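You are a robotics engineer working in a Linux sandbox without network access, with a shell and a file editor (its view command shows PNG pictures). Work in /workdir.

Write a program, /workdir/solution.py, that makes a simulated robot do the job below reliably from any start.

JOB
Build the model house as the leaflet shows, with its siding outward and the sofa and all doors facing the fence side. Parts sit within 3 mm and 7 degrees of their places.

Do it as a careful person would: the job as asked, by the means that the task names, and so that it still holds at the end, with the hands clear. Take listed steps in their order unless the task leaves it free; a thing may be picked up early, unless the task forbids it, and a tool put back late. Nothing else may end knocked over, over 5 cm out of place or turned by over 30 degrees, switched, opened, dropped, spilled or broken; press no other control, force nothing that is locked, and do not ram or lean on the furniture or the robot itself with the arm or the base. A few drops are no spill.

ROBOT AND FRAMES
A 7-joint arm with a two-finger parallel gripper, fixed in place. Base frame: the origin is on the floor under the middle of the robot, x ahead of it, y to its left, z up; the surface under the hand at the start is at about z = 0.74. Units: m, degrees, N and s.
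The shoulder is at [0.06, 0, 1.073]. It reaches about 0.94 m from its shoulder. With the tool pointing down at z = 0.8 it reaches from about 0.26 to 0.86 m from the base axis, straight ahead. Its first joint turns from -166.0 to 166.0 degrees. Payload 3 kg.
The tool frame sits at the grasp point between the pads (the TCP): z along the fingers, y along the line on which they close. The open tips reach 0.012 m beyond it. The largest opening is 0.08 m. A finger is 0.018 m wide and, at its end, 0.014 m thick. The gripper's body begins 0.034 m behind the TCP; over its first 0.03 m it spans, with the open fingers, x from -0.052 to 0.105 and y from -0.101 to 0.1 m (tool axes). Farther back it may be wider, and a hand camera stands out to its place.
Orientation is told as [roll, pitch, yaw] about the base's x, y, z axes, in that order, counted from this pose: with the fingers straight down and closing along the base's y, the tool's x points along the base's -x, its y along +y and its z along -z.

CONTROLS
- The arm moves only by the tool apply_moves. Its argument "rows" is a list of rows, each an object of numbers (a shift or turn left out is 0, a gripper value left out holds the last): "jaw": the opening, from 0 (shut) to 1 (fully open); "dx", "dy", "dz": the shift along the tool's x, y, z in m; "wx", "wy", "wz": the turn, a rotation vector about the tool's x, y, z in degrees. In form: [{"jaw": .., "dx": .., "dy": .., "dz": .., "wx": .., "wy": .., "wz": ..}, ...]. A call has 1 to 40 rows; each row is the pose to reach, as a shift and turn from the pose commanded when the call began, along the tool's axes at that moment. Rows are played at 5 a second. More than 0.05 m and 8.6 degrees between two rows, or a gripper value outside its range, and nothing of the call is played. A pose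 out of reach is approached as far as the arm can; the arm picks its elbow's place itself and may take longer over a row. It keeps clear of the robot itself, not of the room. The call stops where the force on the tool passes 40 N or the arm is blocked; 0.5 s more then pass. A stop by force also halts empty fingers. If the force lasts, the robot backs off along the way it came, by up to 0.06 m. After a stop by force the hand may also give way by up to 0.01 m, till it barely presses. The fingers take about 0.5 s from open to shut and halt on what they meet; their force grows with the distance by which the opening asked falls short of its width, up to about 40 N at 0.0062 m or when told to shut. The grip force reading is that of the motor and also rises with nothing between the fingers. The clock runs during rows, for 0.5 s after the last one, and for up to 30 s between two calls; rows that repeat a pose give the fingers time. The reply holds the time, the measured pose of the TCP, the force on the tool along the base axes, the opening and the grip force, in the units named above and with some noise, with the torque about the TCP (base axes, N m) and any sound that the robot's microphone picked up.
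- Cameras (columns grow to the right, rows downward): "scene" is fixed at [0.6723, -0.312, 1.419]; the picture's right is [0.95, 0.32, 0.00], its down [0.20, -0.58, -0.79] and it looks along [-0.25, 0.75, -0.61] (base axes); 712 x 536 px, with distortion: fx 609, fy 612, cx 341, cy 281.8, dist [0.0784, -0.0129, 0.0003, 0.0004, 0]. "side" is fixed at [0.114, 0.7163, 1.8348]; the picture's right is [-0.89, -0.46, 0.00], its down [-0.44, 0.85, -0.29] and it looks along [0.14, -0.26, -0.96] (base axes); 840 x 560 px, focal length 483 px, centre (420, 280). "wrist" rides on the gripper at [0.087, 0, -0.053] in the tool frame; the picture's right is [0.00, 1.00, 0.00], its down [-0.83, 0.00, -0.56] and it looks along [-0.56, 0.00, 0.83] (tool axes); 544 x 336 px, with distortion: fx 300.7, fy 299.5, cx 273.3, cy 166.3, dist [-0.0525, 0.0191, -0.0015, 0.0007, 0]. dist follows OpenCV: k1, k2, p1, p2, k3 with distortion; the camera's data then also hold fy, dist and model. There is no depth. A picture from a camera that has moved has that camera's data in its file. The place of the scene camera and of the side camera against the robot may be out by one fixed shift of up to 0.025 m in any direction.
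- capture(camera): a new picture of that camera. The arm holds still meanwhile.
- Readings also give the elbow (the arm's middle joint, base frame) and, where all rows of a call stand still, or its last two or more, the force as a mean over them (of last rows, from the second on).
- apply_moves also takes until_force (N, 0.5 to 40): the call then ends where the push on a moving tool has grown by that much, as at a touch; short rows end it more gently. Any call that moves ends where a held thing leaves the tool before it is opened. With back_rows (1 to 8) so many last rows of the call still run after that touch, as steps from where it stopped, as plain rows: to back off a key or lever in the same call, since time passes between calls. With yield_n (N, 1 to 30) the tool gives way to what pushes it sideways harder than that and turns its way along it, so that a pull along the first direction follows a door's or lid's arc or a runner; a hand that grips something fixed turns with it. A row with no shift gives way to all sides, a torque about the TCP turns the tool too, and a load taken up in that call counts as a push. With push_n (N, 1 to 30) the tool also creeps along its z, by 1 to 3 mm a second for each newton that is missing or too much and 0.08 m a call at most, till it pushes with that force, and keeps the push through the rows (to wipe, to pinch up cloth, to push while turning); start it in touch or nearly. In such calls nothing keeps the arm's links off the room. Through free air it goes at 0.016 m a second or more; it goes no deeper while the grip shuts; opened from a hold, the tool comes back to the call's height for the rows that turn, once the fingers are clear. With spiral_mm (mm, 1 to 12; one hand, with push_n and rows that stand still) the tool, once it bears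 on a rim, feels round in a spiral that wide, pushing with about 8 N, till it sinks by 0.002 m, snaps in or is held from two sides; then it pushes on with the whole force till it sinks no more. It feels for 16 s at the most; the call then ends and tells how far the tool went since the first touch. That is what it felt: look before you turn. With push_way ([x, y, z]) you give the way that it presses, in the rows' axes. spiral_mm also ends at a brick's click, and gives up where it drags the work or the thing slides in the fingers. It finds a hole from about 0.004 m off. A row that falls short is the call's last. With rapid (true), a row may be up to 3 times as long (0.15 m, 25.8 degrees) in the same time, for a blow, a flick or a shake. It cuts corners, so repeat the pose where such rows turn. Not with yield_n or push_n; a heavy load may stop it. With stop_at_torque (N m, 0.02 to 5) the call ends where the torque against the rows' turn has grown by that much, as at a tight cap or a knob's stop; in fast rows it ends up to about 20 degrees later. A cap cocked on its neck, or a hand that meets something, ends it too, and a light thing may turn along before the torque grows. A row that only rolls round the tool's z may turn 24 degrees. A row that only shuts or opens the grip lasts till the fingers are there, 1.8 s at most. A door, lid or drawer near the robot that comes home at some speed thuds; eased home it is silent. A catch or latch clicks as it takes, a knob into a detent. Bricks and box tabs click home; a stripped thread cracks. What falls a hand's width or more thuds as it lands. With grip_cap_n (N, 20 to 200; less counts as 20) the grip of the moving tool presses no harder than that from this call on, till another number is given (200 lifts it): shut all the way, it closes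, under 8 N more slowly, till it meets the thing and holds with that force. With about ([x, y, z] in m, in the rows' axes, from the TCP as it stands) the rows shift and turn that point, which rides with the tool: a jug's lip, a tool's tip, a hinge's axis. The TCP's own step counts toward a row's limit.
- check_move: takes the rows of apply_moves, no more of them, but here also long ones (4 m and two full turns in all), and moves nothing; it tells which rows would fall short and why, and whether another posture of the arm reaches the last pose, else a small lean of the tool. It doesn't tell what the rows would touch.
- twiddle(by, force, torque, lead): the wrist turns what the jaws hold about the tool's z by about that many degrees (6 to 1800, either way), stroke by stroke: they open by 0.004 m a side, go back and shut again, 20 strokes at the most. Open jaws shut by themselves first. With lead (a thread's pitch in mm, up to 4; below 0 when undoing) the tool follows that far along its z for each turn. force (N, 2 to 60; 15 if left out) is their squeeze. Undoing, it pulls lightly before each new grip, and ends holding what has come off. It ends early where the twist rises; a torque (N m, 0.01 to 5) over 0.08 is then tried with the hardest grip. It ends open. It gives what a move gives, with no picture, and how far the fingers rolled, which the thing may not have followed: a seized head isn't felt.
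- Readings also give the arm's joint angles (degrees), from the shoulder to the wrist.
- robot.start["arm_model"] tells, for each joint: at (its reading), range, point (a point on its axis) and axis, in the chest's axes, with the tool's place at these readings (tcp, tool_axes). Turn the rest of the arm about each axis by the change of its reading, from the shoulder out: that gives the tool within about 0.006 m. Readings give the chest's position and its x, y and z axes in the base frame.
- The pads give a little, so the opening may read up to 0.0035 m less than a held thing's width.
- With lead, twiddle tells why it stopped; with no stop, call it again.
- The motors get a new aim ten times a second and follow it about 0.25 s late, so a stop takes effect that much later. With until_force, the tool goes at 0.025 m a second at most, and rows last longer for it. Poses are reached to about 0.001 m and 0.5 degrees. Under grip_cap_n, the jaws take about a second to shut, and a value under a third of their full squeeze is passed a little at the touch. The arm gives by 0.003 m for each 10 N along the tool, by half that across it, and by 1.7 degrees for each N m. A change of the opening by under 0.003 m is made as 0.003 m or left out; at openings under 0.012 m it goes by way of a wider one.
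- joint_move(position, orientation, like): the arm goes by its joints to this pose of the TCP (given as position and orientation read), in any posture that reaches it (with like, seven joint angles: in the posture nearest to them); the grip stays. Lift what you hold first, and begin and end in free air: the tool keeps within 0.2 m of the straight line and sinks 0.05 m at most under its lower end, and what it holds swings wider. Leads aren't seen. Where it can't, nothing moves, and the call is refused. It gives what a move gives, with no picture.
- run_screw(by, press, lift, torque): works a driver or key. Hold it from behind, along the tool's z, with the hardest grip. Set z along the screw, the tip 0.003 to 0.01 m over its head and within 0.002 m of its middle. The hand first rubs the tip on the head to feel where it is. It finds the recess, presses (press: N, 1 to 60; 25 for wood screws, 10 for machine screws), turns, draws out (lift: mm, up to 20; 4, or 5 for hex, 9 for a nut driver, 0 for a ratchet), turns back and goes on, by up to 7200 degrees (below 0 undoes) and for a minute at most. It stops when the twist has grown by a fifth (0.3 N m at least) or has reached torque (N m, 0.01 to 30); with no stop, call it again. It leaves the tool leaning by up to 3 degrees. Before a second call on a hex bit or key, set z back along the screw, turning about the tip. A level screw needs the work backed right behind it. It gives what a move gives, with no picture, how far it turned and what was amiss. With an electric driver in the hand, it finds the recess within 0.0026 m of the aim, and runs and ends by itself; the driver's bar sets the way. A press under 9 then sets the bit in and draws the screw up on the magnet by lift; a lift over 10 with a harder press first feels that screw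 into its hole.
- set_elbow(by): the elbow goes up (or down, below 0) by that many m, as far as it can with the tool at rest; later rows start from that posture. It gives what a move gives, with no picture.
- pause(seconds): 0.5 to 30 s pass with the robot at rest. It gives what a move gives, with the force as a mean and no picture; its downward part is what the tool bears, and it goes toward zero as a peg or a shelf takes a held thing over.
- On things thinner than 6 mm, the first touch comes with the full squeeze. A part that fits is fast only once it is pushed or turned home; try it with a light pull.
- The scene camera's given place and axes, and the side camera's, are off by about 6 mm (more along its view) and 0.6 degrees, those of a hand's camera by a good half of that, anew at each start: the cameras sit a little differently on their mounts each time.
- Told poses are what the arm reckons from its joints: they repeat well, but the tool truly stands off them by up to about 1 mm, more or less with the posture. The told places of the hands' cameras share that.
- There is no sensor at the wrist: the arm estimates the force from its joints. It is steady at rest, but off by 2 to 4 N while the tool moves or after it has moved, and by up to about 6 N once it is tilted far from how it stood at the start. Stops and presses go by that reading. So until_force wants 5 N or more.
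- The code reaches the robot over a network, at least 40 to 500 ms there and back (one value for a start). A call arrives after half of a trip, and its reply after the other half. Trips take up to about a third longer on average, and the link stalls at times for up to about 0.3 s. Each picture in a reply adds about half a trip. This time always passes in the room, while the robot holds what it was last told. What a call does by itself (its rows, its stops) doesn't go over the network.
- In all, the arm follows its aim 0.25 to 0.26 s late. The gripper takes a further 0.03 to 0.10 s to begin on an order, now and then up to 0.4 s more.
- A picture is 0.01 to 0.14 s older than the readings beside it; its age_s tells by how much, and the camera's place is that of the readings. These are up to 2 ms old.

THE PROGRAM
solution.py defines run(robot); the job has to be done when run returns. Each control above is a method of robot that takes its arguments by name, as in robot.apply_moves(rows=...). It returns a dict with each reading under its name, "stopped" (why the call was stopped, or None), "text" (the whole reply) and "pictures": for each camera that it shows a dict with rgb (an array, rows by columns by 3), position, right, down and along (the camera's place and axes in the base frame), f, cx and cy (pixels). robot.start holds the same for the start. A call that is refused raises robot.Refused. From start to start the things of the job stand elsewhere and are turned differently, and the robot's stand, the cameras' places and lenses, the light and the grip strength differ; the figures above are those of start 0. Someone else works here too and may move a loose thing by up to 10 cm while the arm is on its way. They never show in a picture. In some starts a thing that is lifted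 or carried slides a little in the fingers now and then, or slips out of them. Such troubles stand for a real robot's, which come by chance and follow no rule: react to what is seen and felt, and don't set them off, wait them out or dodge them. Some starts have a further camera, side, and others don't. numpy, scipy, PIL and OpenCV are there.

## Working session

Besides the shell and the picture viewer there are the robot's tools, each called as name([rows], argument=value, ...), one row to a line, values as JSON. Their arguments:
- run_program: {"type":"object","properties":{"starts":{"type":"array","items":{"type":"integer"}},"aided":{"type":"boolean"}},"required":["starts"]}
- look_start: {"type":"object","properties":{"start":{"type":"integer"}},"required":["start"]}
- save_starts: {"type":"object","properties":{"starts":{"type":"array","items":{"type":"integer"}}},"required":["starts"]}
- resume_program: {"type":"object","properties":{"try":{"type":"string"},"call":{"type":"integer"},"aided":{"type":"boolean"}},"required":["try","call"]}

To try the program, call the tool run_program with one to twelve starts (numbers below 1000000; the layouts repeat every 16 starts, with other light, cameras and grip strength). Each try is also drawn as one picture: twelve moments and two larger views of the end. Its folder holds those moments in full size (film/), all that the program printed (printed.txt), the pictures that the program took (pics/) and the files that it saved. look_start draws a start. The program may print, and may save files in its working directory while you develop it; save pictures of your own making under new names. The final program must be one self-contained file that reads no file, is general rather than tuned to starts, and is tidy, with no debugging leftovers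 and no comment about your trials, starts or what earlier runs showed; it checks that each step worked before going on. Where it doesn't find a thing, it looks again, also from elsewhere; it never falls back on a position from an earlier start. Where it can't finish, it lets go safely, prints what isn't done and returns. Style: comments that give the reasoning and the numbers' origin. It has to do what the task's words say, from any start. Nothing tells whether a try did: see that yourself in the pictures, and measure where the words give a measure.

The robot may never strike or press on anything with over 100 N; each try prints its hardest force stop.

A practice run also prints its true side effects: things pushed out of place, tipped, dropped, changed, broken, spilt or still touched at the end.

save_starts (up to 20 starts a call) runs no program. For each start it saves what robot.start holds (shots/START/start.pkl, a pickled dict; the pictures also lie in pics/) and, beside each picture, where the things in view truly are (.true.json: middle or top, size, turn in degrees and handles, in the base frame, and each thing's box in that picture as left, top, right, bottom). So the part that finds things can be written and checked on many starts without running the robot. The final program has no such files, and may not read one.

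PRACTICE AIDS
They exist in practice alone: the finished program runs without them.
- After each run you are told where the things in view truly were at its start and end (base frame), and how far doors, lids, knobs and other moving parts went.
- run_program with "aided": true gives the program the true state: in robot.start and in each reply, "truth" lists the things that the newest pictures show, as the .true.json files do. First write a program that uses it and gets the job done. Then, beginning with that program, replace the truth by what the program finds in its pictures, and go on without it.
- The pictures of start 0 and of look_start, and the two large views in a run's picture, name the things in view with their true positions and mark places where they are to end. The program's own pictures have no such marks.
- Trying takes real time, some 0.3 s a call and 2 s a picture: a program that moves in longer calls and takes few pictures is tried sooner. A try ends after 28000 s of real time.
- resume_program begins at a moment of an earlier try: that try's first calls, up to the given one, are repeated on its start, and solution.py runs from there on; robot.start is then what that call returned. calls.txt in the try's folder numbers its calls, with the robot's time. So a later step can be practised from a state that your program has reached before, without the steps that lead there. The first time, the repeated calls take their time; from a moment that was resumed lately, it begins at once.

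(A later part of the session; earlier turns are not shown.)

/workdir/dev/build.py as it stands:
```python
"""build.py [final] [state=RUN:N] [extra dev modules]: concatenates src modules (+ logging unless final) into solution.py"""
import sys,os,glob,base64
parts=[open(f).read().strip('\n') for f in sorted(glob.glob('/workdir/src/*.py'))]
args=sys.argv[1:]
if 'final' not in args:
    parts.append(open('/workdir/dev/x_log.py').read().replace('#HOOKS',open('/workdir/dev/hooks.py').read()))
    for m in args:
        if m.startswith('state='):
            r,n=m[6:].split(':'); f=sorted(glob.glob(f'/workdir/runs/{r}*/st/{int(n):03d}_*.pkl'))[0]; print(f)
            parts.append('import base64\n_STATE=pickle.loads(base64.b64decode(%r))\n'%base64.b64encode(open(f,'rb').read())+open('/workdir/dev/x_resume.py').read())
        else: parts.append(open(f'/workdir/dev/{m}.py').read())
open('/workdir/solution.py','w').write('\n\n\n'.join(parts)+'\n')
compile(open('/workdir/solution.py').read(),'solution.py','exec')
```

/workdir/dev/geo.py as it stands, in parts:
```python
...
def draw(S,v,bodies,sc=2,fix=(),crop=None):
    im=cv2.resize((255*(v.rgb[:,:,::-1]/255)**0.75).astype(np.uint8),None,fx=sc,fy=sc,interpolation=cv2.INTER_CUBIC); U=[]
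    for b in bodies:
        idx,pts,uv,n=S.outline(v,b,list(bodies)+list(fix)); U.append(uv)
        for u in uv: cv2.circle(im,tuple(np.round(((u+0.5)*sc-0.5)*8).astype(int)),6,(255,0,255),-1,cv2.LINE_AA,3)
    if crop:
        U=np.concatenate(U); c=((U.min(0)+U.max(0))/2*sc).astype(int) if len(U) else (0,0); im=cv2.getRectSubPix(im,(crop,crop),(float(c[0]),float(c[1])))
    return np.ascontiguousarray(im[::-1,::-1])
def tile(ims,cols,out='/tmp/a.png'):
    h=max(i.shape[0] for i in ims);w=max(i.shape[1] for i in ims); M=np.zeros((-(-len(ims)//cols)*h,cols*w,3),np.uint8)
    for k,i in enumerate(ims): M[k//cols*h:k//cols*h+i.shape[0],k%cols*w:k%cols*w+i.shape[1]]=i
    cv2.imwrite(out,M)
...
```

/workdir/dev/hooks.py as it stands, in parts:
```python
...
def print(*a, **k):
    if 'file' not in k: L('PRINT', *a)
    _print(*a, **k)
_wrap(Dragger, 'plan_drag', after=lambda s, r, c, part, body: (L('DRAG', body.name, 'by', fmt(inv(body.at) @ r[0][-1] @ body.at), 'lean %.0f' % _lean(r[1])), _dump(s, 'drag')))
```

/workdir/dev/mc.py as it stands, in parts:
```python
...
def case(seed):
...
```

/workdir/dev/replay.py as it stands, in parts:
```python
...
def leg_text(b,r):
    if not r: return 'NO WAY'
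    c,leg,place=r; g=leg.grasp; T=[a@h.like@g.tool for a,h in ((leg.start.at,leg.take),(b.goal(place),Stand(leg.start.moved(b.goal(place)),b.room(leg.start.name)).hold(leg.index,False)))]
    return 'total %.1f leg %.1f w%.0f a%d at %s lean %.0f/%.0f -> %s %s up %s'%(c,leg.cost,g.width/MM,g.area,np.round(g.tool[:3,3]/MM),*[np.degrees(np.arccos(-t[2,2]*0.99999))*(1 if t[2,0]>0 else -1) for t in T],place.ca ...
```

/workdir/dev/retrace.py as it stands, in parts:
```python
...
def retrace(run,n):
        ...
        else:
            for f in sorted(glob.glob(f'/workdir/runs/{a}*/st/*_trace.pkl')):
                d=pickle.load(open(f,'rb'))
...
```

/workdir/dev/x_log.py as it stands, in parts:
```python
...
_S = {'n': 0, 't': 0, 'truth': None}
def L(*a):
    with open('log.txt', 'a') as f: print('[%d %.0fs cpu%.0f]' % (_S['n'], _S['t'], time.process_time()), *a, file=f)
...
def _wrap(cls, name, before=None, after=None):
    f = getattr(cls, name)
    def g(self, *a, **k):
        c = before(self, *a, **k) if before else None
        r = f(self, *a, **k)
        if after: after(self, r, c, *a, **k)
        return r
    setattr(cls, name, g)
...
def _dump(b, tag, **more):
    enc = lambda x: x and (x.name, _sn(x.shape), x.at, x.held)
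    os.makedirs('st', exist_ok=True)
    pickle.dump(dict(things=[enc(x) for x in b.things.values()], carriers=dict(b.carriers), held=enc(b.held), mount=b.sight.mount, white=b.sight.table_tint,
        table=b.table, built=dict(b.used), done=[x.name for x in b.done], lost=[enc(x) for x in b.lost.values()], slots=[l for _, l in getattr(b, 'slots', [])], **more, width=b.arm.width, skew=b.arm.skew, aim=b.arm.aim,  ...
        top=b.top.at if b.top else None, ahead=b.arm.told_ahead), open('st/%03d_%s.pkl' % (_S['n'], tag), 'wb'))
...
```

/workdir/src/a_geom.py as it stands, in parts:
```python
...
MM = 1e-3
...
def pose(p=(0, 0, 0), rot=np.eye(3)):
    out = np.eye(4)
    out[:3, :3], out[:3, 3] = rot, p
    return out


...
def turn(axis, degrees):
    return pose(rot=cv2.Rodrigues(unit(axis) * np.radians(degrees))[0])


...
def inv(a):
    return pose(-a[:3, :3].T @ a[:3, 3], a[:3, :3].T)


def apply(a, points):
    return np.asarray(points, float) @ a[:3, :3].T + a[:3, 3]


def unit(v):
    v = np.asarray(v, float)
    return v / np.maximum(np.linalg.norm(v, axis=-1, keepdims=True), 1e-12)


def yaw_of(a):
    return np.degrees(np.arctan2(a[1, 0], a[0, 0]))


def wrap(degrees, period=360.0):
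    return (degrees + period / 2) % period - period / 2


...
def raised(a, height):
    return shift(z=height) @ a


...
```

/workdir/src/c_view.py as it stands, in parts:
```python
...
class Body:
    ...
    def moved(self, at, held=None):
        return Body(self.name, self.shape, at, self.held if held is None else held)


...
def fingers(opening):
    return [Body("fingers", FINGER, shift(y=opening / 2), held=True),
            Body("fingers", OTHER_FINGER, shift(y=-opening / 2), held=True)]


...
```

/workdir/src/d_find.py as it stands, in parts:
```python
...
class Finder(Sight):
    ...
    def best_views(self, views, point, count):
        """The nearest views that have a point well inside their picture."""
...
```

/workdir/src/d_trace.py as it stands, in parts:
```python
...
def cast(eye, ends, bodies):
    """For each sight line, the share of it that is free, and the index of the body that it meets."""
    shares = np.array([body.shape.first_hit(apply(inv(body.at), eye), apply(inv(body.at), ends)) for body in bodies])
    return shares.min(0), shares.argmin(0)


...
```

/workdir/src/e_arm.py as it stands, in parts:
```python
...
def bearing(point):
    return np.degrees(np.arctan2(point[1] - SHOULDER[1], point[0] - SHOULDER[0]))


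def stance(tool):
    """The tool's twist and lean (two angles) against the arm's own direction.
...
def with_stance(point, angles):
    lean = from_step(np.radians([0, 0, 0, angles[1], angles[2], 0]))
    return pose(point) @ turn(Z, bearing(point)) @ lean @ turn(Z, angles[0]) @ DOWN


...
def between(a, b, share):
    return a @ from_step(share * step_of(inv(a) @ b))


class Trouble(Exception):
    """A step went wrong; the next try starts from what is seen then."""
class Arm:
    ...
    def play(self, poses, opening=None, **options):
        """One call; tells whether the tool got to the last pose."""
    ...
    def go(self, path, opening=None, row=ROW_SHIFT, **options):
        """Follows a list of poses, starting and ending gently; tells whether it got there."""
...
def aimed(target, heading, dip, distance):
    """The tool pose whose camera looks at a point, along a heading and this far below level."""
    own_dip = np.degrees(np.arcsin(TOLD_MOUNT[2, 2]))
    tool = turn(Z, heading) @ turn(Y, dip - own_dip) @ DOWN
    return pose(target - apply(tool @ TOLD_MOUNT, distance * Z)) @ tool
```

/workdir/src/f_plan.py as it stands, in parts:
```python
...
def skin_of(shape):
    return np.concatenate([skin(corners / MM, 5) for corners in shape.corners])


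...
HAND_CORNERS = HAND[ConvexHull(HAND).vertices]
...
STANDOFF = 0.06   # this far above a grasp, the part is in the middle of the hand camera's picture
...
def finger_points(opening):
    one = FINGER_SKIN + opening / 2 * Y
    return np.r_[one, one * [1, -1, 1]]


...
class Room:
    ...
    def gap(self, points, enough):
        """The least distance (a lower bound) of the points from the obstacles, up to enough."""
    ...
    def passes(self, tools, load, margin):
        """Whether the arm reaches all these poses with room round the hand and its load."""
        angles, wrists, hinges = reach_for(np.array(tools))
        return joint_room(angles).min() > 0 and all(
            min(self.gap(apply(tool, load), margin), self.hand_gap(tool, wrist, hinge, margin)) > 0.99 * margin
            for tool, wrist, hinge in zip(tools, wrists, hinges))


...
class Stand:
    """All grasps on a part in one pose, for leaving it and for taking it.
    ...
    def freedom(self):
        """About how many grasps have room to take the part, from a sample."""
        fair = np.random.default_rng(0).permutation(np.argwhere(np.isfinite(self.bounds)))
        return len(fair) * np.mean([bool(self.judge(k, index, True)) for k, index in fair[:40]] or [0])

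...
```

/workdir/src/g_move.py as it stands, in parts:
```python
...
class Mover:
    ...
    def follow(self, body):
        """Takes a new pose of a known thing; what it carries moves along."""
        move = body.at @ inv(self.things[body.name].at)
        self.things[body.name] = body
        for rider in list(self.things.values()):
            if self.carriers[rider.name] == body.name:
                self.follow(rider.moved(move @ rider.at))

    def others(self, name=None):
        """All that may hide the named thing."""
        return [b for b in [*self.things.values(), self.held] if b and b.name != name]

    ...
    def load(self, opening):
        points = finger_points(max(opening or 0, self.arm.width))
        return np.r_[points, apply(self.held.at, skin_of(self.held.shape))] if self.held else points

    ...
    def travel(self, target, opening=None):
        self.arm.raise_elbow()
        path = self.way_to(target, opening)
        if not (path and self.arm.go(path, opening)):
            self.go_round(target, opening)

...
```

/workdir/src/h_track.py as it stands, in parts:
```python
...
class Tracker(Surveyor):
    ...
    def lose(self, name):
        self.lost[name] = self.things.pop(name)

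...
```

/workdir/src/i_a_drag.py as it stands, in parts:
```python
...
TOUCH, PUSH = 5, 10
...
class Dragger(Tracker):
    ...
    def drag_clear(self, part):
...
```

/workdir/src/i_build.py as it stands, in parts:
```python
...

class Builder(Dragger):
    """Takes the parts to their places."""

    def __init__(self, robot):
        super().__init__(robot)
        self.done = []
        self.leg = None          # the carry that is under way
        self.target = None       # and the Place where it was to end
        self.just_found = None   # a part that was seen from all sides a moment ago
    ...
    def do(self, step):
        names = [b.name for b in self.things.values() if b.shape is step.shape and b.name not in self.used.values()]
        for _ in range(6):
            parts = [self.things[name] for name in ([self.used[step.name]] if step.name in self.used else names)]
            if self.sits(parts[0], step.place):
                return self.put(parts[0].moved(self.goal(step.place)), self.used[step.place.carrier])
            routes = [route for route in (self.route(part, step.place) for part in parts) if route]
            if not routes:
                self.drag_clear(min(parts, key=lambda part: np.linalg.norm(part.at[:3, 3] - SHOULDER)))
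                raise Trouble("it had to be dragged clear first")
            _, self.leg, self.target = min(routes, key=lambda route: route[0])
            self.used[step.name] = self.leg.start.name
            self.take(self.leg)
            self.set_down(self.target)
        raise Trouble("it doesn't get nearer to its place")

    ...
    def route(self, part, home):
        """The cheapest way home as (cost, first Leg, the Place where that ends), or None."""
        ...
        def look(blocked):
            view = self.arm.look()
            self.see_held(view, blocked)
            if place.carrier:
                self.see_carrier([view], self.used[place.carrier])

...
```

```bash
cd /workdir; ls runs/020_start12 | head; for r in 019_start11 019_start8; do ls runs/$r | tr '\n' ' '; python - <<EOF
import pickle,glob
F=sorted(glob.glob('/workdir/runs/$r/st/*_trace.pkl')); d=pickle.load(open(F[0],'rb')); print(list(d))
EOF
done; (OMP_NUM_THREADS=1 timeout 560 python dev/retrace.py 019_start11 022 > /tmp/r1.txt 2>&1 &  OMP_NUM_THREADS=1 timeout 560 python dev/retrace.py 019_start8 > /tmp/r2.txt 2>&1; wait); cat /tmp/r1.txt /tmp/r2.txt | grep -c same;  cat /tmp/r1.txt /tmp/r2.txt | grep -v same
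```

```text
calls.log
log.txt
pics
printed.txt
solution.py
st
calls.log calls.txt film film.png log.txt pics printed.txt solution.py st ['things', 'carriers', 'held', 'mount', 'white', 'table', 'built', 'done', 'lost', 'slots', 'views', 'old', 'corner', 'span', 'hints', 'entry', 'result', 'width', 'skew', 'aim', 'at', 'truth', 'pic', 'top']
calls.log calls.txt film film.png log.txt pics printed.txt solution.py st ['things', 'carriers', 'held', 'mount', 'white', 'table', 'built', 'done', 'lost', 'slots', 'views', 'old', 'corner', 'span', 'hints', 'entry', 'result', 'width', 'skew', 'aim', 'at', 'truth', 'pic', 'top']
2
Traceback (most recent call last):
  File "/workdir/dev/retrace.py", line 20, in <module>
    if d['span']>0.18: retrace(f.split('/')[3],int(os.path.basename(f)[:3]))
                       ~~~~~~~^^^^^^^^^^^^^^^^^^^^^^^^^^^^^^^^^^^^^^^^^^^^^^
  File "/workdir/dev/retrace.py", line 5, in retrace
    b=offline(run,n,'trace'); d=b.d; r=glob.glob(f'/workdir/runs/{run}*')[0]
  File "<string>", line 14, in offline
IndexError: list index out of range
Traceback (most recent call last):
  File "/workdir/dev/retrace.py", line 20, in <module>
    if d['span']>0.18: retrace(f.split('/')[3],int(os.path.basename(f)[:3]))
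                       ~~~~~~~^^^^^^^^^^^^^^^^^^^^^^^^^^^^^^^^^^^^^^^^^^^^^^
  File "/workdir/dev/retrace.py", line 5, in retrace
    b=offline(run,n,'trace'); d=b.d; r=glob.glob(f'/workdir/runs/{run}*')[0]
  File "<string>", line 14, in offline
IndexError: list index out of range
```

```bash
cd /workdir; sed -i "s/int(os.path.basename(f)\[:3\]))/int(os.path.basename(f).split('_')[0]))/" dev/retrace.py; sed -i "s/for f in sorted(glob.glob(f'\/workdir\/runs\/{a}\*\/st\/\*_trace.pkl')):/for f in sorted(glob.glob(f'\/workdir\/runs\/{a}*\/st\/*_trace.pkl'),key=lambda f:(len(f),f)):/" dev/retrace.py; (OMP_NUM_THREADS=1 timeout 570 python dev/retrace.py 019_start11 022 > /tmp/r1.txt 2>&1 &  OMP_NUM_THREADS=1 timeout 570 python dev/retrace.py 019_start8 > /tmp/r2.txt 2>&1; wait); cat /tmp/r1.txt /tmp/r2.txt | grep -c same;  cat /tmp/r1.txt /tmp/r2.txt | grep -v same
```

```text
28
019_start11 991 wall 3 span 0.20 old m0.42 err 165 | new m0.39 err 150 DIFF
019_start11 1017 wall 3 span 0.70 old m0.41 err 182 | new m0.84 err 232 DIFF
019_start11 1042 wall 3 span 0.70 old m0.53 err 192 | new m0.00 err 243 DIFF
019_start11 1060 wall 4 span 0.20 old m0.49 err 191 | new m0.44 err 137 DIFF
019_start11 1087 wall 4 span 0.70 old m0.45 err 196 | new m0.57 err 233 DIFF
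019_start11 1112 wall 4 span 0.70 old m0.34 err 329 | new m1.14 err 253 DIFF
019_start11 1121 wall 4 span 0.20 old m0.51 err 171 | new m0.36 err 157 DIFF
019_start11 1154 wall 4 span 0.70 old m0.37 err 164 | new m1.01 err 242 DIFF
019_start11 1179 wall 4 span 0.70 old m0.28 err 344 | new m1.04 err 260 DIFF
019_start11 1188 wall 4 span 0.20 old m0.33 err 158 | new m0.35 err 143 DIFF
019_start11 1215 wall 4 span 0.70 old m0.21 err 150 | new m0.08 err 242 DIFF
019_start11 1240 wall 4 span 0.70 old m0.41 err 165 | new m1.01 err 250 DIFF
019_start11 1249 wall 4 span 0.20 old m0.44 err 179 | new m0.34 err 166 DIFF
019_start8 748 wall 4 span 0.20 old m0.53 err 75 | new m0.41 err 77 DIFF
019_start8 783 wall 4 span 0.70 old m0.78 err 649 | new m0.01 err 233 DIFF
019_start8 816 wall 4 span 0.70 old m0.36 err 103 | new m0.00 err 224 DIFF
019_start8 825 wall 4 span 0.20 old m0.43 err 77 | new m0.54 err 82 DIFF
019_start8 850 wall 4 span 0.70 old m0.59 err 475 | new m0.00 err 229 DIFF
019_start8 884 wall 4 span 0.70 old m0.40 err 70 | new m0.00 err 260 DIFF
019_start8 893 wall 4 span 0.20 old m0.48 err 85 | new m0.38 err 84 DIFF
019_start8 918 wall 4 span 0.70 old m0.43 err 69 | new m0.00 err 259 DIFF
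019_start8 942 wall 4 span 0.70 old m0.45 err 69 | new m0.00 err 264 DIFF
019_start8 951 wall 4 span 0.20 old m0.54 err 74 | new m0.53 err 78 DIFF
019_start8 987 wall 4 span 0.70 old m0.56 err 692 | new m0.00 err 243 DIFF
019_start8 1020 wall 4 span 0.70 old m0.36 err 91 | new m0.00 err 210 DIFF
019_start8 1029 wall 4 span 0.20 old m0.40 err 79 | new m0.45 err 85 DIFF
```

```bash
cd /workdir; grep -n "TEST DROP\|GAVE UP" runs/019_start11/log.txt | cut -c1-120 | head -12;  grep -n "TEST DROP\|GAVE UP" runs/019_start8/log.txt | cut -c1-120 | head -9; cat > /tmp/t6.py <<'EOF'
__name__='x'
exec(open('/workdir/dev/retrace.py').read())
ims=[]
for run,n in (('019_start11',991),('019_start11',1112),('019_start8',748)):
    b,f=retrace(run,n); d=b.d; V=[pic(run,k,o) for k,o in d['views']]; c=apply(f.body.at,f.body.shape.middle); print(c,[(t['name'],t['centre'],t.get('tilt')) for t in d['truth'] if 'wall' in t['name']])
    for v in (b.sight.best_views(V,c,2) or V)[:2]: ims.append(draw(b.sight,v,[f.body],1.1))
tile(ims,2)
EOF
python /tmp/t6.py
```

```text
32:[44 116s cpu39] TEST DROP sofa share 0.36 [0.488 0.206 0.843]
82:[159 412s cpu116] TEST DROP heater share 0.67 [0.599 0.183 0.852]
95:[176 461s cpu270] GAVE UP heater the heater couldn't be built in
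101:[186 513s cpu272] TEST DROP wall 2 share 0.30 [0.556 0.388 0.889]
133:[268 760s cpu347] TEST DROP wall 3 share 1.06 [0.592 0.156 0.83 ]
188:[387 1088s cpu431] TEST DROP wall 1 share 0.84 [0.541 0.216 0.883]
289:[562 1532s cpu533] TEST DROP wall 4 share 0.25 [0.628 0.424 0.875]
325:[648 1783s cpu598] TEST DROP garage share 0.05 [ 0.402 -0.228  0.851]
515:[908 2301s cpu737] GAVE UP garage the garage couldn't be built in
533:[937 2375s cpu754] TEST DROP attic floor share 0.27 [ 0.68  -0.2    0.862]
669:[1561 4232s cpu1708] GAVE UP window wall the window wall couldn't be built in
688:[1589 4332s cpu1748] GAVE UP garage roof the garage roof couldn't be built in
31:[41 117s cpu40] TEST DROP sofa share 0.45 [0.115 0.571 0.858]
53:[96 271s cpu75] TEST DROP heater share 0.45 [0.236 0.509 0.853]
150:[333 1036s cpu338] TEST DROP wall 2 share 0.93 [0.219 0.628 0.83 ]
196:[435 1335s cpu406] TEST DROP wall 3 share 0.90 [0.307 0.538 0.83 ]
211:[473 1458s cpu440] TEST DROP wall 1 share 0.50 [0.147 0.559 0.875]
249:[552 1685s cpu484] TEST DROP wall 4 share 0.25 [0.115 0.664 0.889]
292:[634 1933s cpu531] TEST DROP garage share 0.51 [0.528 0.399 0.852]
329:[695 2109s cpu575] TEST DROP attic floor share 0.73 [0.273 0.572 0.874]
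448:[1286 4015s cpu1480] GAVE UP window wall the window wall couldn't be built in
019_start11 991 wall 3 span 0.20 old m0.42 err 165 | new m0.38 err 141 DIFF
[0.73  0.126 0.777] [('end wall', [0.581, 0.283, 0.791], 0), ('end wall', [0.593, 0.158, 0.791], 0), ('window wall', [0.631, 0.225, 0.787], 0), ('door wall', [0.542, 0.217, 0.787], 0)]
019_start11 1112 wall 4 span 0.70 old m0.34 err 329 | new m0.83 err 234 DIFF
[0.707 0.478 0.768] [('end wall', [0.581, 0.283, 0.791], 0), ('end wall', [0.593, 0.158, 0.791], 0), ('window wall', [0.631, 0.225, 0.787], 0), ('door wall', [0.542, 0.217, 0.787], 0)]
019_start8 748 wall 4 span 0.20 old m0.53 err 75 | new m0.43 err 78 DIFF
[0.362 0.654 0.785] [('end wall', [0.219, 0.628, 0.791], 0), ('end wall', [0.307, 0.538, 0.791], 0), ('window wall', [0.295, 0.615, 0.787], 0), ('door wall', [0.231, 0.552, 0.787], 0)]
```

```bash
cd /workdir; cat > dev/x_drag2.py <<'EOF'
# dev experiment: ways to press while dragging
def _drag_test(s):
    a = s.arm
    def truth(key, near):
        s.travel(aimed(np.array(near), bearing(near), 70, 0.3), 0); a.look()
        t = min((t for t in _S['truth'] if isinstance(t, dict) and key in t.get('name', '')), key=lambda t: np.linalg.norm(np.array(t['centre']) - near))
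        return np.array(t['centre']), t['yaw'], t.get('tilt')
    things = [('fence', [0.308, 0.323, 0.762], 0.003, 135), ('door', [0.265, 0.44, 0.763], 0.003, -45), ('pool', [0.041, 0.496, 0.75], 0.01, -100), ('garage roof', [0.602, 0.011, 0.748], 0.009, -90)]
    for key, near, half, heading in things:
        c, yaw, tilt = truth(key, near)
        for k, mode in enumerate('ABCDEF'):
            way = apply(turn(Z, heading + 180 * (k % 2)), 0.04 * X)
            tool = with_stance(c + (half + 0.012) * Z + a.skew[:3, 3], (0, 0, 0))
            try:
                s.travel(raised(tool, 0.02), 0); a.go([raised(tool, -4 * MM)], row=3 * MM, until_force=TOUCH); z0 = a.at[2, 3]; f0 = a.force; aim = a.aim
                down = dict(push_way=(-a.aim[2, :3]).tolist()); F = []
                if mode == 'A': ok = a.go([pose(way) @ aim], row=2 * MM, push_n=6, **down)
                if mode == 'B': a.play([raised(aim, -1.5 * MM)] * 2); F.append(a.force); ok = a.go([pose(way) @ a.aim], row=3 * MM, until_force=25)
                if mode == 'C': a.play([aim] * 5, push_n=8, **down); F.append((a.force, a.stopped)); a.aim = a.at; ok = a.go([pose(way) @ a.aim], row=3 * MM, push_n=8, **down)
                if mode == 'D': a.play([raised(aim, -0.7 * MM)] * 2); F.append(a.force); ok = a.go([pose(way) @ a.aim], row=1.5 * MM, until_force=25)
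                if mode == 'E': a.play([raised(aim, -3 * MM)] * 2); F.append(a.force); ok = a.go([pose(way) @ a.aim], row=1.5 * MM, until_force=25)
                if mode == 'F': ok = a.go([pose(way) @ aim], row=1.5 * MM, push_n=4, **down)
                end = a.at[:3, 3] - aim[:3, 3], a.force, (a.stopped or '')[:60]; a.aim = a.at; a.go([raised(a.aim, 0.05)])
            except Trouble as t: L('trouble', t); continue
            c2, yaw2, tilt = truth(key, c)
            L('MODE', key, mode, 'aim-at %.1f' % ((aim[2, 3] - z0) * 1e3), f0, F, 'tool', np.round(end[0] * 1e3, 1), end[1], 'part', np.round((c2 - c) * 1e3), 'yaw', yaw2 - yaw, tilt, end[2]); c, yaw = c2, yaw2
Builder.build = _drag_test
EOF
python dev/build.py state=025_start205:156 x_drag2
```

```text
/workdir/runs/025_start205/st/156_drag.pkl
```

resume_program(try="025_start205", call=186, aided=true)

```text
start 205: the program ran to its end; ended at 1046 s after 188 calls; force stops 4, the hardest at 40 N; side effects: none; picture: runs/026_start205/film.png
truly, at the start (base frame, m): garden base middle [0.305, 0.425, 0.75], turned -45.0 degrees; end wall middle [0.101, 0.659, 0.789], turned -19.0 degrees; end wall middle [0.116, 0.702, 0.789], turned -19.0 degrees; window wall middle [0.131, 0.744, 0.785], turned -19.0 degrees; door wall middle [0.086, 0.617, 0.785], turned -19.0 degrees; fence panel middle [0.111, 0.823, 0.768], turned -19.0 degrees; fence panel middle [0.196, 0.793, 0.768], turned -19.0 degrees; model sofa middle [0.118, 0.315, 0.753], turned -15.0 degrees; model water heater middle [0.145, 0.376, 0.763], turned 62.0 degrees; attic floor middle [0.6, 0.28, 0.753], turned -37.0 degrees; house roof middle [0.456, 0.2, 0.768], turned -50.0 degrees; chimney middle [0.208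, 0.275, 0.761], turned 46.0 degrees; model garage middle [0.291, 0.181, 0.762], turned 33.0 degrees; garage roof middle [0.602, 0.011, 0.748], turned -37.0 degrees; model pool middle [0.042, 0.496, 0.75], turned 165.0 degrees; model doghouse middle [0.49, 0.481, 0.755], turned 31.0 degrees
truly, at the end (base frame, m): garden base middle [0.305, 0.425, 0.75], turned -45.0 degrees; end wall middle [0.101, 0.659, 0.789], turned -19.0 degrees; end wall middle [0.116, 0.702, 0.789], turned -19.0 degrees; window wall middle [0.131, 0.744, 0.785], turned -19.0 degrees; door wall middle [0.271, 0.437, 0.763], turned -14.0 degrees; fence panel middle [0.111, 0.823, 0.768], turned -19.0 degrees; fence panel middle [0.313, 0.319, 0.762], turned 12.0 degrees; model sofa middle [0.115, 0.346, 0.75], turned 13.0 degrees; model water heater middle [0.145, 0.376, 0.763], turned 62.0 degrees; attic floor middle [0.6, 0.28, 0.753], turned -37.0 degrees; house roof middle [0.456, 0.2, 0.768], turned -50.0 degrees; chimney middle [0.208, 0.275, 0.761], turned 46.0 degrees; model garage middle [0.291, 0.181, 0.762], turned 33.0 degrees; garage roof middle [0.603, 0.052, 0.748], turned -38.0 degrees; model pool middle [0.039, 0.498, 0.75], turned 165.0 degrees; model doghouse middle [0.49, 0.481, 0.755], turned 31.0 degrees
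```

```bash
cd /workdir; grep "MODE\|trouble\|Trace" runs/026_start205/log.txt | sed -E 's/^\[[^]]*\] MODE //; s/array//g; s/ +/ /g; s/stopped in row/row/; s/the force on the tool//' | cut -c1-175
```

```text
fence A aim-at -0.0 [1.8 3.4 0.1] [] tool [-27.5 28.4 0.1] [ 2.3 -0.2 5.5] part [-9. 9. 0.] yaw 1.0 90 
fence B aim-at 0.0 [0.1 2.2 0.1] [([-1.4, 2.1, 2.1])] tool [ 28.5 -27.9 -0. ] [-1.7 3.7 5.7] part [ 17. -16. 0.] yaw 0.0 90 
fence C aim-at 0.0 [ 1.6 -0.1 0. ] [(([ 1.1, -0.5, 6.6]), None)] tool [-27.5 28.2 -0.4] [ 2.8 -1.7 9.5] part [-8. 8. 0.] yaw 0.0 90 
fence D aim-at 0.1 [-0.1 3.3 1. ] [([0.7, 3. , 4.7])] tool [ 28.1 -28. -0.5] [1. 3.4 3.5] part [ 9. -10. 0.] yaw -1.0 90 
fence E aim-at 0.0 [-1.1 -1.6 10.1] [([-1. , 0.2, 8.9])] tool [-27.2 28. 0.1] [ 2.9 -0.8 9.1] part [-12. 12. 0.] yaw 0.0 90 
fence F aim-at 0.0 [1.8 2.4 0.6] [] tool [ 27.6 -27.2 0.2] [-1.7 4. 5.4] part [ 7. -7. 0.] yaw 0.0 90 
door A aim-at 0.0 [ 0.7 3.4 -1.3] [] tool [ 28.4 -27.9 -0.1] [-2.9 3.2 5.8] part [ 11. -11. 0.] yaw 1.0 90 
door B aim-at -0.0 [0.2 2.7 0. ] [([-0.7, 1.2, 5.4])] tool [-28.3 28.3 0.1] [2.9 0.9 6.4] part [-11. 13. 0.] yaw 3.0 90 
door C aim-at 0.0 [ 0.7 1.6 -0.1] [(([-0.2, -1.4, 8.3]), None)] tool [ 27.8 -27.1 -0.2] [-3.1 4.1 9.2] part [ 20. -19. 0.] yaw -3.0 90 
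door D aim-at -0.1 [ 0.9 2. -0.2] [([1. , 1.4, 2.4])] tool [-27.9 28.1 -0.3] [2.3 0.8 2.6] part [-7. 7. 0.] yaw 0.0 90 
door E aim-at -0.1 [-0.5 -0.1 2.5] [([-1.8, -2.1, 10.2])] tool [ 28.7 -26.7 -0.1] [-1.2 5.8 6.8] part [ 10. -10. 0.] yaw 0.0 90 
door F aim-at 0.0 [-0.9 -3.1 10.1] [] tool [-27.3 28.2 -0.1] [2.1 0.7 4.2] part [-18. 17. 0.] yaw 0.0 90 
pool A aim-at -0.0 [0.9 1.8 0. ] [] tool [ -6.4 -38.2 0.2] [1.6 4.7 5.3] part [ -5. -24. 0.] yaw 0.0 0 
pool B aim-at -0.1 [-0.4 1.3 -1.3] [([-0.5, 0.8, 5.8])] tool [ 5. 29. 0.1] [0.7 2.4 2.5] part [ 3. 14. 0.] yaw 0.0 0 row 13:  passed its limit at
pool C aim-at 0.1 [2.2 0.7 0.8] [(([ 2.1, -2.2, 9.2]), None)] tool [ -6.1 -37.2 -0.4] [ 3. 6.1 10.8] part [ -5. -26. 0.] yaw 1.0 0 
pool D aim-at 0.0 [ 1.1 1.8 -0.4] [([2.5, 1.4, 0.7])] tool [ 7.1 39.2 -0.3] [0.2 0. 2. ] part [ 7. 38. 0.] yaw 0.0 0 
pool E aim-at -0.0 [ 1.5 1.8 -0.4] [([ 2.2, -0.5, 8.3])] tool [ -6.1 -37.4 0.2] [1.6 6.4 7.7] part [ -2. -10. 0.] yaw 0.0 0 
pool F aim-at 0.0 [-0.6 1.4 -1.3] [] tool [ 7.4 39.1 -0.1] [1.5 0.3 2.2] part [ 0. 10. 0.] yaw 0.0 0 
garage roof A aim-at -0.0 [1.4 2.2 1.2] [] tool [ 0.3 -39.2 -0.2] [0.6 3.7 4.8] part [ 1. -15. 0.] yaw 0.0 0 
garage roof B aim-at 0.1 [-0.3 1.9 0.8] [([-0.2, 1.2, 1.4])] tool [ 0.1 39.8 -0.4] [ 1.3 -0.4 4.2] part [ 1. 35. 0.] yaw 0.0 0 
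garage roof C aim-at 0.0 [ 0.9 1. -0.2] [(([1.1, 0.7, 5.8]), None)] tool [ 0.6 -38.6 -0.2] [1.7 4.3 7.1] part [ 0. -27. 0.] yaw -1.0 0 
garage roof D aim-at -0.0 [ 1.1 3.2 -0.4] [([0.3, 3. , 2.4])] tool [-0.6 39.7 0.1] [0. 0.5 1.5] part [-1. 19. 0.] yaw 0.0 0 
garage roof E aim-at 0.0 [ 0.4 2.7 -0.2] [([0.9, 3.1, 5.4])] tool [ 0.8 -39.9 0.1] [1.3 3.7 8. ] part [ -1. -11. 0.] yaw 0.0 0 
garage roof F aim-at -0.0 [1.2 2.1 0.5] [] tool [ 1. 39.5 -0.3] [-0.9 0.5 6.3] part [ 1. 40. 0.] yaw 0.0 0 
```

```bash
cd /workdir; cat dev/mc.py dev/mcdrag.py; grep -n "def plan_view" -A14 dev/why.py; ls /tmp/mc* 2>/dev/null; cat /tmp/mc*.txt 2>/dev/null | grep "NO WAY" | cut -c1-170 | sort -u | head -40
```

```text
"""mc.py seed count: random landing places -> is there a route?"""
exec(open('/workdir/dev/why.py').read())
RUNS=['018_start0','018_start3','018_start5','018_start6','020_start14','020_start17','020_start25']
def OLD_RESTS(shape):
    out=[]
    for side in SIDES_UP:
        points = apply(side, shape.hull - shape.middle); ly=shift(z=-points[:, 2].min()) @ side @ pose(-shape.middle); points=apply(ly,shape.hull); foot = points[points[:, 2] < 1 * MM, :2]
        if np.degrees(np.arctan2(min(foot.max(0).min(), -foot.min(0).max()), apply(ly, shape.middle)[2]))>2.5: out.append(ly)
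    return out
def case(seed):
    rng=np.random.default_rng(seed); run=RUNS[rng.integers(len(RUNS))]; step=STEPS[rng.integers(len(STEPS))]
    b=offline(run,find_state(run,'do_'+step.name.replace(' ','_')+'.'[:0]),'do_'+step.name.replace(' ','_')); fake_slots(b)
    name=[t.name for t in b.things.values() if t.shape is step.shape and t.name not in b.used.values()][0]; part=b.things[name]; sh=part.shape
    a,z=part.at[:3,3],b.goal(step.place)[:3,3]; others=[*b.others(name),b.top]
    rests=OLD_RESTS(sh); thin=sh not in LOOSE.values()
    if thin: rests=[r for r in rests if abs(r[2,1])>0.9]
    if name in ('attic floor','house roof'): rests=rests[:1]
    for _ in range(500):
        share=rng.choice([rng.uniform(),0,1],p=[0.5,0.15,0.35]); p=a+share*(z-a)+rng.normal(size=3)*0.025
        rest=rests[0] if not thin and rng.uniform()<0.5 else rests[rng.integers(len(rests))]
        at=flat(p[0],p[1],2,rng.uniform(0,360))@rest; P=apply(at,skin_of(sh)); low=P[P[:,2]<2.0015]
        ends=P*[1,1,0]+[0,0,0.5]; eye=np.r_[p[:2],100]; H=100-99.5*cast(eye,ends,others)[0]; drop=(P[:,2]-H).min(); lowH=H[P[:,2]<2.0015]
        on=low[np.abs(2-drop-lowH)<0.002]
        if len(on)<0.7*len(low) or 2-drop>0.9 or 2-drop<0.7: continue
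        b.put(part.moved(raised(at,-drop))); return b,run,step,name
if __name__=='__main__':
    for seed in map(int,sys.argv[1:]) if len(sys.argv)!=3 else range(int(sys.argv[1]),int(sys.argv[2])):
        c=case(seed)
        if not c: continue
        b,run,step,name=c; t=time.time(); part=b.things[name]; r=b.route(part,step.place)
        print(seed,run[4:],step.name,'in base',np.round(apply(inv(b.things['base'].at)@part.at,part.shape.middle)/MM),'up',np.round(part.at[2,:3]),leg_text(b,r),'%.0fs'%(time.time()-t),flush=True)
"""mcdrag.py seeds: simulated greedy drags until a route exists"""
__name__='x'; exec(open('/workdir/dev/mc.py').read())
def drag_sim(b,name,place,tag):
    for k in range(4):
        t=time.time(); part=b.things[name]; r=b.route(part,place)
        print(tag,k,'in base',np.round(apply(inv(b.things['base'].at)@part.at,part.shape.middle)/MM),leg_text(b,r),flush=True)
        if r: return
        body=b.things[b.stand_under(name)]
        try: w,tool=b.plan_drag(part,body)
        except Trouble: print('   no drag'); return
        print('   drag %.0f mm'%(1e3*np.linalg.norm(apply(w[-1],body.at[:3,3])-body.at[:3,3])),'turn %.0f'%yaw_of(w[-1]),'drop %.0f'%(1e3*w[-1][2,3]),'stance',np.round(stance(tool)),'%.0fs'%(time.time()-t))
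        b.follow(body.moved(w[-1]@body.at))
if 'drag_sim' and sys.argv[1:] and sys.argv[1].isdigit():
    for seed in map(int,sys.argv[1:]):
        b,run,step,name=case(seed); drag_sim(b,name,step.place,f'{seed} {step.name}')
16:def plan_view(b,out='/tmp/a.png',res=0.002):
17-    im=np.full((400,650,3),255,np.uint8); T=inv(b.top.at); px=lambda P:np.c_[325+apply(T,P)[:,0]/res,190-apply(T,P)[:,1]/res].astype(np.int32)
18-    for o in [b.top,*b.things.values()]:
19-        for c in o.shape.corners: cv2.polylines(im,[cv2.convexHull(px(apply(o.at,c)))],True,(0,0,0),1)
20-    cv2.circle(im,tuple(px([SHOULDER])[0]),8,(0,0,255),-1); return im
/tmp/mc1.txt
/tmp/mc2.txt
100 start17 chimney in base [ 49. -54.  22.] up [ 0.  0. -1.] NO WAY 3s
106 start6 left fence in base [384. -90. -17.] up [0. 1. 0.] NO WAY 2s
115 start14 pool in base [  28. -232.  -10.] up [ 0.  0. -1.] NO WAY 16s
117 start0 right fence in base [-55. -62.   2.] up [ 0. -1.  0.] NO WAY 3s
120 start5 chimney in base [ 215. -267.    1.] up [ 0.  0. -1.] NO WAY 1s
125 start6 chimney in base [-115.  136.    1.] up [ 0.  0. -1.] NO WAY 2s
135 start6 garage roof in base [107.  79.   9.] up [ 0.  0. -1.] NO WAY 3s
138 start14 garage roof in base [ 472. -172.  -12.] up [ 0.  0. -1.] NO WAY 3s
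139 start6 garage in base [26. 12. 33.] up [0. 1. 0.] NO WAY 5s
14 start3 chimney in base [ 81. -14.  22.] up [ 0.  0. -1.] NO WAY 1s
152 start14 right wall in base [-365.  -11.    1.] up [0. 1. 0.] NO WAY 1s
153 start14 left fence in base [-122.  -57.    2.] up [0. 1. 0.] NO WAY 3s
154 start5 garage roof in base [143.  -4.   9.] up [ 0.  0. -1.] NO WAY 3s
16 start6 garage roof in base [-469.  117.  -12.] up [ 0.  0. -1.] NO WAY 3s
160 start0 garage roof in base [187. 136. -12.] up [ 0.  0. -1.] NO WAY 3s
17 start17 chimney in base [ 30. -30.  22.] up [ 0.  0. -1.] NO WAY 1s
175 start17 garage roof in base [130.  29.   9.] up [ 0.  0. -1.] NO WAY 3s
179 start25 right fence in base [-66. -87.   2.] up [ 0. -1.  0.] NO WAY 3s
187 start14 right wall in base [-332.  -17.    1.] up [ 0. -1.  0.] NO WAY 1s
31 start6 right fence in base [ -9. -63.   2.] up [0. 1. 0.] NO WAY 2s
38 start3 attic floor in base [338. 276.  -7.] up [0. 0. 1.] NO WAY 3s
45 start25 garage roof in base [-449.  159.  -13.] up [ 0.  0. -1.] NO WAY 4s
46 start6 right fence in base [-15. -90.   2.] up [ 0. -1.  0.] NO WAY 3s
55 start25 chimney in base [-233.  240.    2.] up [ 0.  0. -1.] NO WAY 1s
64 start6 left fence in base [412. -15.   1.] up [ 0. -1.  0.] NO WAY 2s
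69 start0 garage roof in base [244. 199. -12.] up [ 0.  0. -1.] NO WAY 3s
72 start25 chimney in base [-294.  253.    2.] up [ 0.  0. -1.] NO WAY 1s
76 start6 chimney in base [-188.  172.    1.] up [ 0.  0. -1.] NO WAY 1s
87 start14 garage roof in base [144.  43.   9.] up [ 0.  0. -1.] NO WAY 3s
94 start0 right wall in base [-350. -129.    1.] up [0. 1. 0.] NO WAY 1s
```

```bash
cd /workdir; git mv 2>/dev/null; rm src/i_a_drag.py; cat > src/i_a_push.py <<'EOF'
# ---------------------------------------------------------------- pushing

# N. A touch is the least that the force reading tells; much more turns a wall in the fingers.
TOUCH, PUSH = 5, 10
SHUT = finger_points(0)
SKIM = 1.2 * MM    # the fingertips' height as they push: a fence that lies flat is 4.5 mm high
RUN_UP = 4 * MM    # and how far from the part they come down


class Pusher(Tracker):
    """Where no grasp on a fallen part is to be had, the shut fingertips push it to a better place."""

    def floors_under(self, points, name):
        """The height of whatever is at these spots, but for the named thing."""
        eye, ends = points.mean(0) + 100 * Z, points * [1, 1, 0]   # so far up that its sight lines are upright
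        return eye[2] * (1 - cast(eye, ends, [*self.others(name), self.top])[0])

    def slides(self, part, room):
        """The free, straight ways along which a part can slide; first those that leave most grasps."""
        points, corners = apply(raised(part.at, 2 * MM), skin_of(part.shape)), apply(part.at, part.shape.hull)
        touching, out = room.gap(points, 1.5 * MM) - 0.5 * MM, []
        side = min(part.at[:3, :3].T, key=lambda axis: abs(axis[2])) * [1, 1, 0]
        for far, angle in itertools.product((0.02, 0.04, 0.07, 0.1, 0.14), range(0, 360, 15)):
            way = far * unit(apply(turn(Z, angle), side))
            # It has to end on one level, with some to spare. Off the base or the rack it comes down on the table.
            floors = self.floors_under(way + corners + 0.2 * (corners - corners.mean(0)), part.name)
            if (floors.max() < max(floors.min(), self.table) + 2 * MM and floors.min() > self.table - 2 * MM
                    and all(room.gap(points + share * way, 1.5 * MM) > touching for share in np.linspace(0, 1, 15))):
                end = part.moved(pose(way + (floors.max() - corners[:, 2].min()) * Z) @ part.at)
                # Pushed square on a side, it keeps its course best.
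                out.append((Stand(end, room).freedom() / (1 + far / 0.2 + abs(wrap(angle, 90)) / 30), way))
        return [way for merit, way in sorted(out, key=lambda pair: -pair[0]) if merit > 0]

    def has_room(self, room, tools):
        """Whether the hand can skim along these poses, and come down to the first."""
        tools = [raised(tool, 2 * MM) for tool in tools] + [raised(tools[0], 0.03)]
        return room.passes(tools, HAND_CORNERS, 8 * MM) and room.passes(tools, SHUT, 3 * MM)

    def plan_push(self, part):
        """The tool's first and last pose. It is as upright, and as square to the way, as there is room for."""
        room, skin = self.room(part.name), apply(part.at, skin_of(part.shape))
        foot, tools = np.r_[apply(part.at, part.shape.middle)[:2], skin[:, 2].min() + SKIM], []
        leans = [(0, 0)] + [apply(turn(Z, a), lean * X)[:2] for lean in (12, 24, 32, 40) for a in range(0, 360, 45)]
        for lean, twist in itertools.product(leans, range(-90, 226, 15)):
            tool = with_stance(foot, (twist, *lean))
            tips = apply(tool, SHUT)
            tips = tips[tips[:, 2] < tips[:, 2].min() + 3 * MM]
            tool = pose(foot - np.r_[tips[:, :2].mean(0), tips[:, 2].min()]) @ tool
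            if self.has_room(room, [tool]):
                tools.append((np.linalg.norm(lean), tool))
        for way in self.slides(part, room)[:40]:
            frame = inv(turn(Z, np.degrees(np.arctan2(way[1], way[0]))))
            ranked = sorted(tools, key=lambda pair: pair[0] + 2 * abs(wrap(yaw_of(frame @ pair[1]), 90)))
            for _, tool in ranked[:80]:
                tips = apply(frame @ tool, SHUT)
                gaps = apply(frame, skin[::3])[:, None] - tips[tips[:, 2] < skin[:, 2].max()]
                behind = gaps[(np.abs(gaps[..., 1]) < RUN_UP), 0].min()
                first, last = pose((behind - RUN_UP) * unit(way)) @ tool, pose(behind * unit(way) + way) @ tool
                if self.has_room(room, [between(first, last, share) for share in np.linspace(0, 1, 12)]):
                    return first, last
        raise Trouble("there is no way to take it to its place")

    def push_clear(self, part):
        if self.carriers[part.name]:
            raise Trouble("it is out of reach")
        first, last = self.plan_push(part)
        self.travel(raised(first, 0.03), 0)
        self.arm.go([raised(first, -SKIM - 2 * MM)], row=3 * MM, until_force=TOUCH)
        start = raised(self.arm.aim, SKIM)
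        self.arm.go([start])
        self.arm.go([pose((last - first)[:3, 3]) @ start], row=4.5 * MM, until_force=PUSH)
        self.follow(part.moved(pose((self.arm.aim - start)[:3, 3]) @ part.at))
        self.lose(part.name)
        self.arm.go([raised(pose(-RUN_UP * unit((last - first)[:3, 3])) @ self.arm.aim, height) for height in (0, STANDOFF)])
EOF
cat > /tmp/e5.py <<'EOF'
from dev.ed import *
sub('src/i_build.py','class Builder(Dragger):','class Builder(Pusher):')
sub('src/i_build.py','self.drag_clear(min(','self.push_clear(min(')
sub('src/i_build.py','it had to be dragged clear first','it had to be pushed clear first')
s=open('/workdir/dev/hooks.py').read(); s=s[:s.index("_wrap(Dragger")]+"""_wrap(Pusher, 'plan_push', after=lambda s, r, c, part: (L('PUSH', part.name, 'by', np.round((r[1] - r[0])[:3, 3] / MM), 'stance', np.round(stance(r[0]))), _dump(s, 'push')))\n"""; open('/workdir/dev/hooks.py','w').write(s)
EOF
PYTHONPATH=. python /tmp/e5.py
cat > dev/mcdrag.py <<'EOF'
"""mcdrag.py seeds: simulated greedy pushes until a route exists"""
__name__='x'; exec(open('/workdir/dev/mc.py').read())
def drag_sim(b,name,place,tag):
    for k in range(3):
        t=time.time(); part=b.things[name]; r=b.route(part,place)
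        print(tag,k,'in base',np.round(apply(inv(b.things['base'].at)@part.at,part.shape.middle)/MM),leg_text(b,r)[:60],flush=True)
        if r: return
        try: first,last=b.plan_push(part)
        except Trouble: print('   no push'); return
        w=(last-first)[:3,3]; w=w-RUN_UP*unit(w); C=apply(part.at,part.shape.hull)+w; dz=b.floors_under(C,name).max()-C[:,2].min()
        print('   push %.0f mm'%(1e3*np.linalg.norm(w)),'drop %.0f'%(1e3*dz),'stance',np.round(stance(first)),'%.0fs'%(time.time()-t))
        b.follow(part.moved(pose(w+dz*Z)@part.at))
if 'drag_sim' and sys.argv[1:] and sys.argv[1].isdigit():
    for seed in map(int,sys.argv[1:]):
        b,run,step,name=case(seed); drag_sim(b,name,step.place,f'{seed} {step.name}')
EOF
(OMP_NUM_THREADS=1 timeout 560 python dev/mcdrag.py 117 153 179 31 46 64 > /tmp/r1.txt 2>&1 &  OMP_NUM_THREADS=1 timeout 560 python dev/mcdrag.py 152 187 94 139 38 106 > /tmp/r2.txt 2>&1; wait); cat /tmp/r1.txt /tmp/r2.txt | cut -c1-150
```

```text
117 right fence 0 in base [-55. -62.   2.] NO WAY
   no push
153 left fence 0 in base [-122.  -57.    2.] NO WAY
   push 100 mm drop -20 stance [-25. -15. -18.] 5s
153 left fence 1 in base [-222.  -59.  -18.] total 34.2 leg 4.5 w36 a32 at [ 16. -12.  10.] lean 0/0 -> N
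179 right fence 0 in base [-66. -87.   2.] NO WAY
   no push
31 right fence 0 in base [ -9. -63.   2.] NO WAY
   no push
46 right fence 0 in base [-15. -90.   2.] NO WAY
   no push
64 left fence 0 in base [412. -15.   1.] NO WAY
   push 140 mm drop -18 stance [163.  -1. -32.] 4s
64 left fence 1 in base [ 306. -106.  -17.] total 44.7 leg 12.5 w36 a8 at [ 16. -14.  10.] lean 20/20 ->
152 right wall 0 in base [-365.  -11.    1.] NO WAY
   no push
187 right wall 0 in base [-332.  -17.    1.] NO WAY
   no push
94 right wall 0 in base [-350. -129.    1.] NO WAY
   push 140 mm drop -18 stance [139.   1. -12.] 3s
94 right wall 1 in base [-488. -149.  -17.] total 25.8 leg 15.2 w70 a27 at [34. 12. 27.] lean -10/80 -> 
139 garage 0 in base [26. 12. 33.] NO WAY
   push 20 mm drop -0 stance [ 73. -32.   1.] 15s
139 garage 1 in base [31. -8. 33.] total 9.0 leg 5.5 w48 a256 at [ 0.  0. 35.] lean -30/50 -> N
38 attic floor 0 in base [338. 276.  -7.] NO WAY
   no push
106 left fence 0 in base [384. -90. -17.] NO WAY
   no push
```

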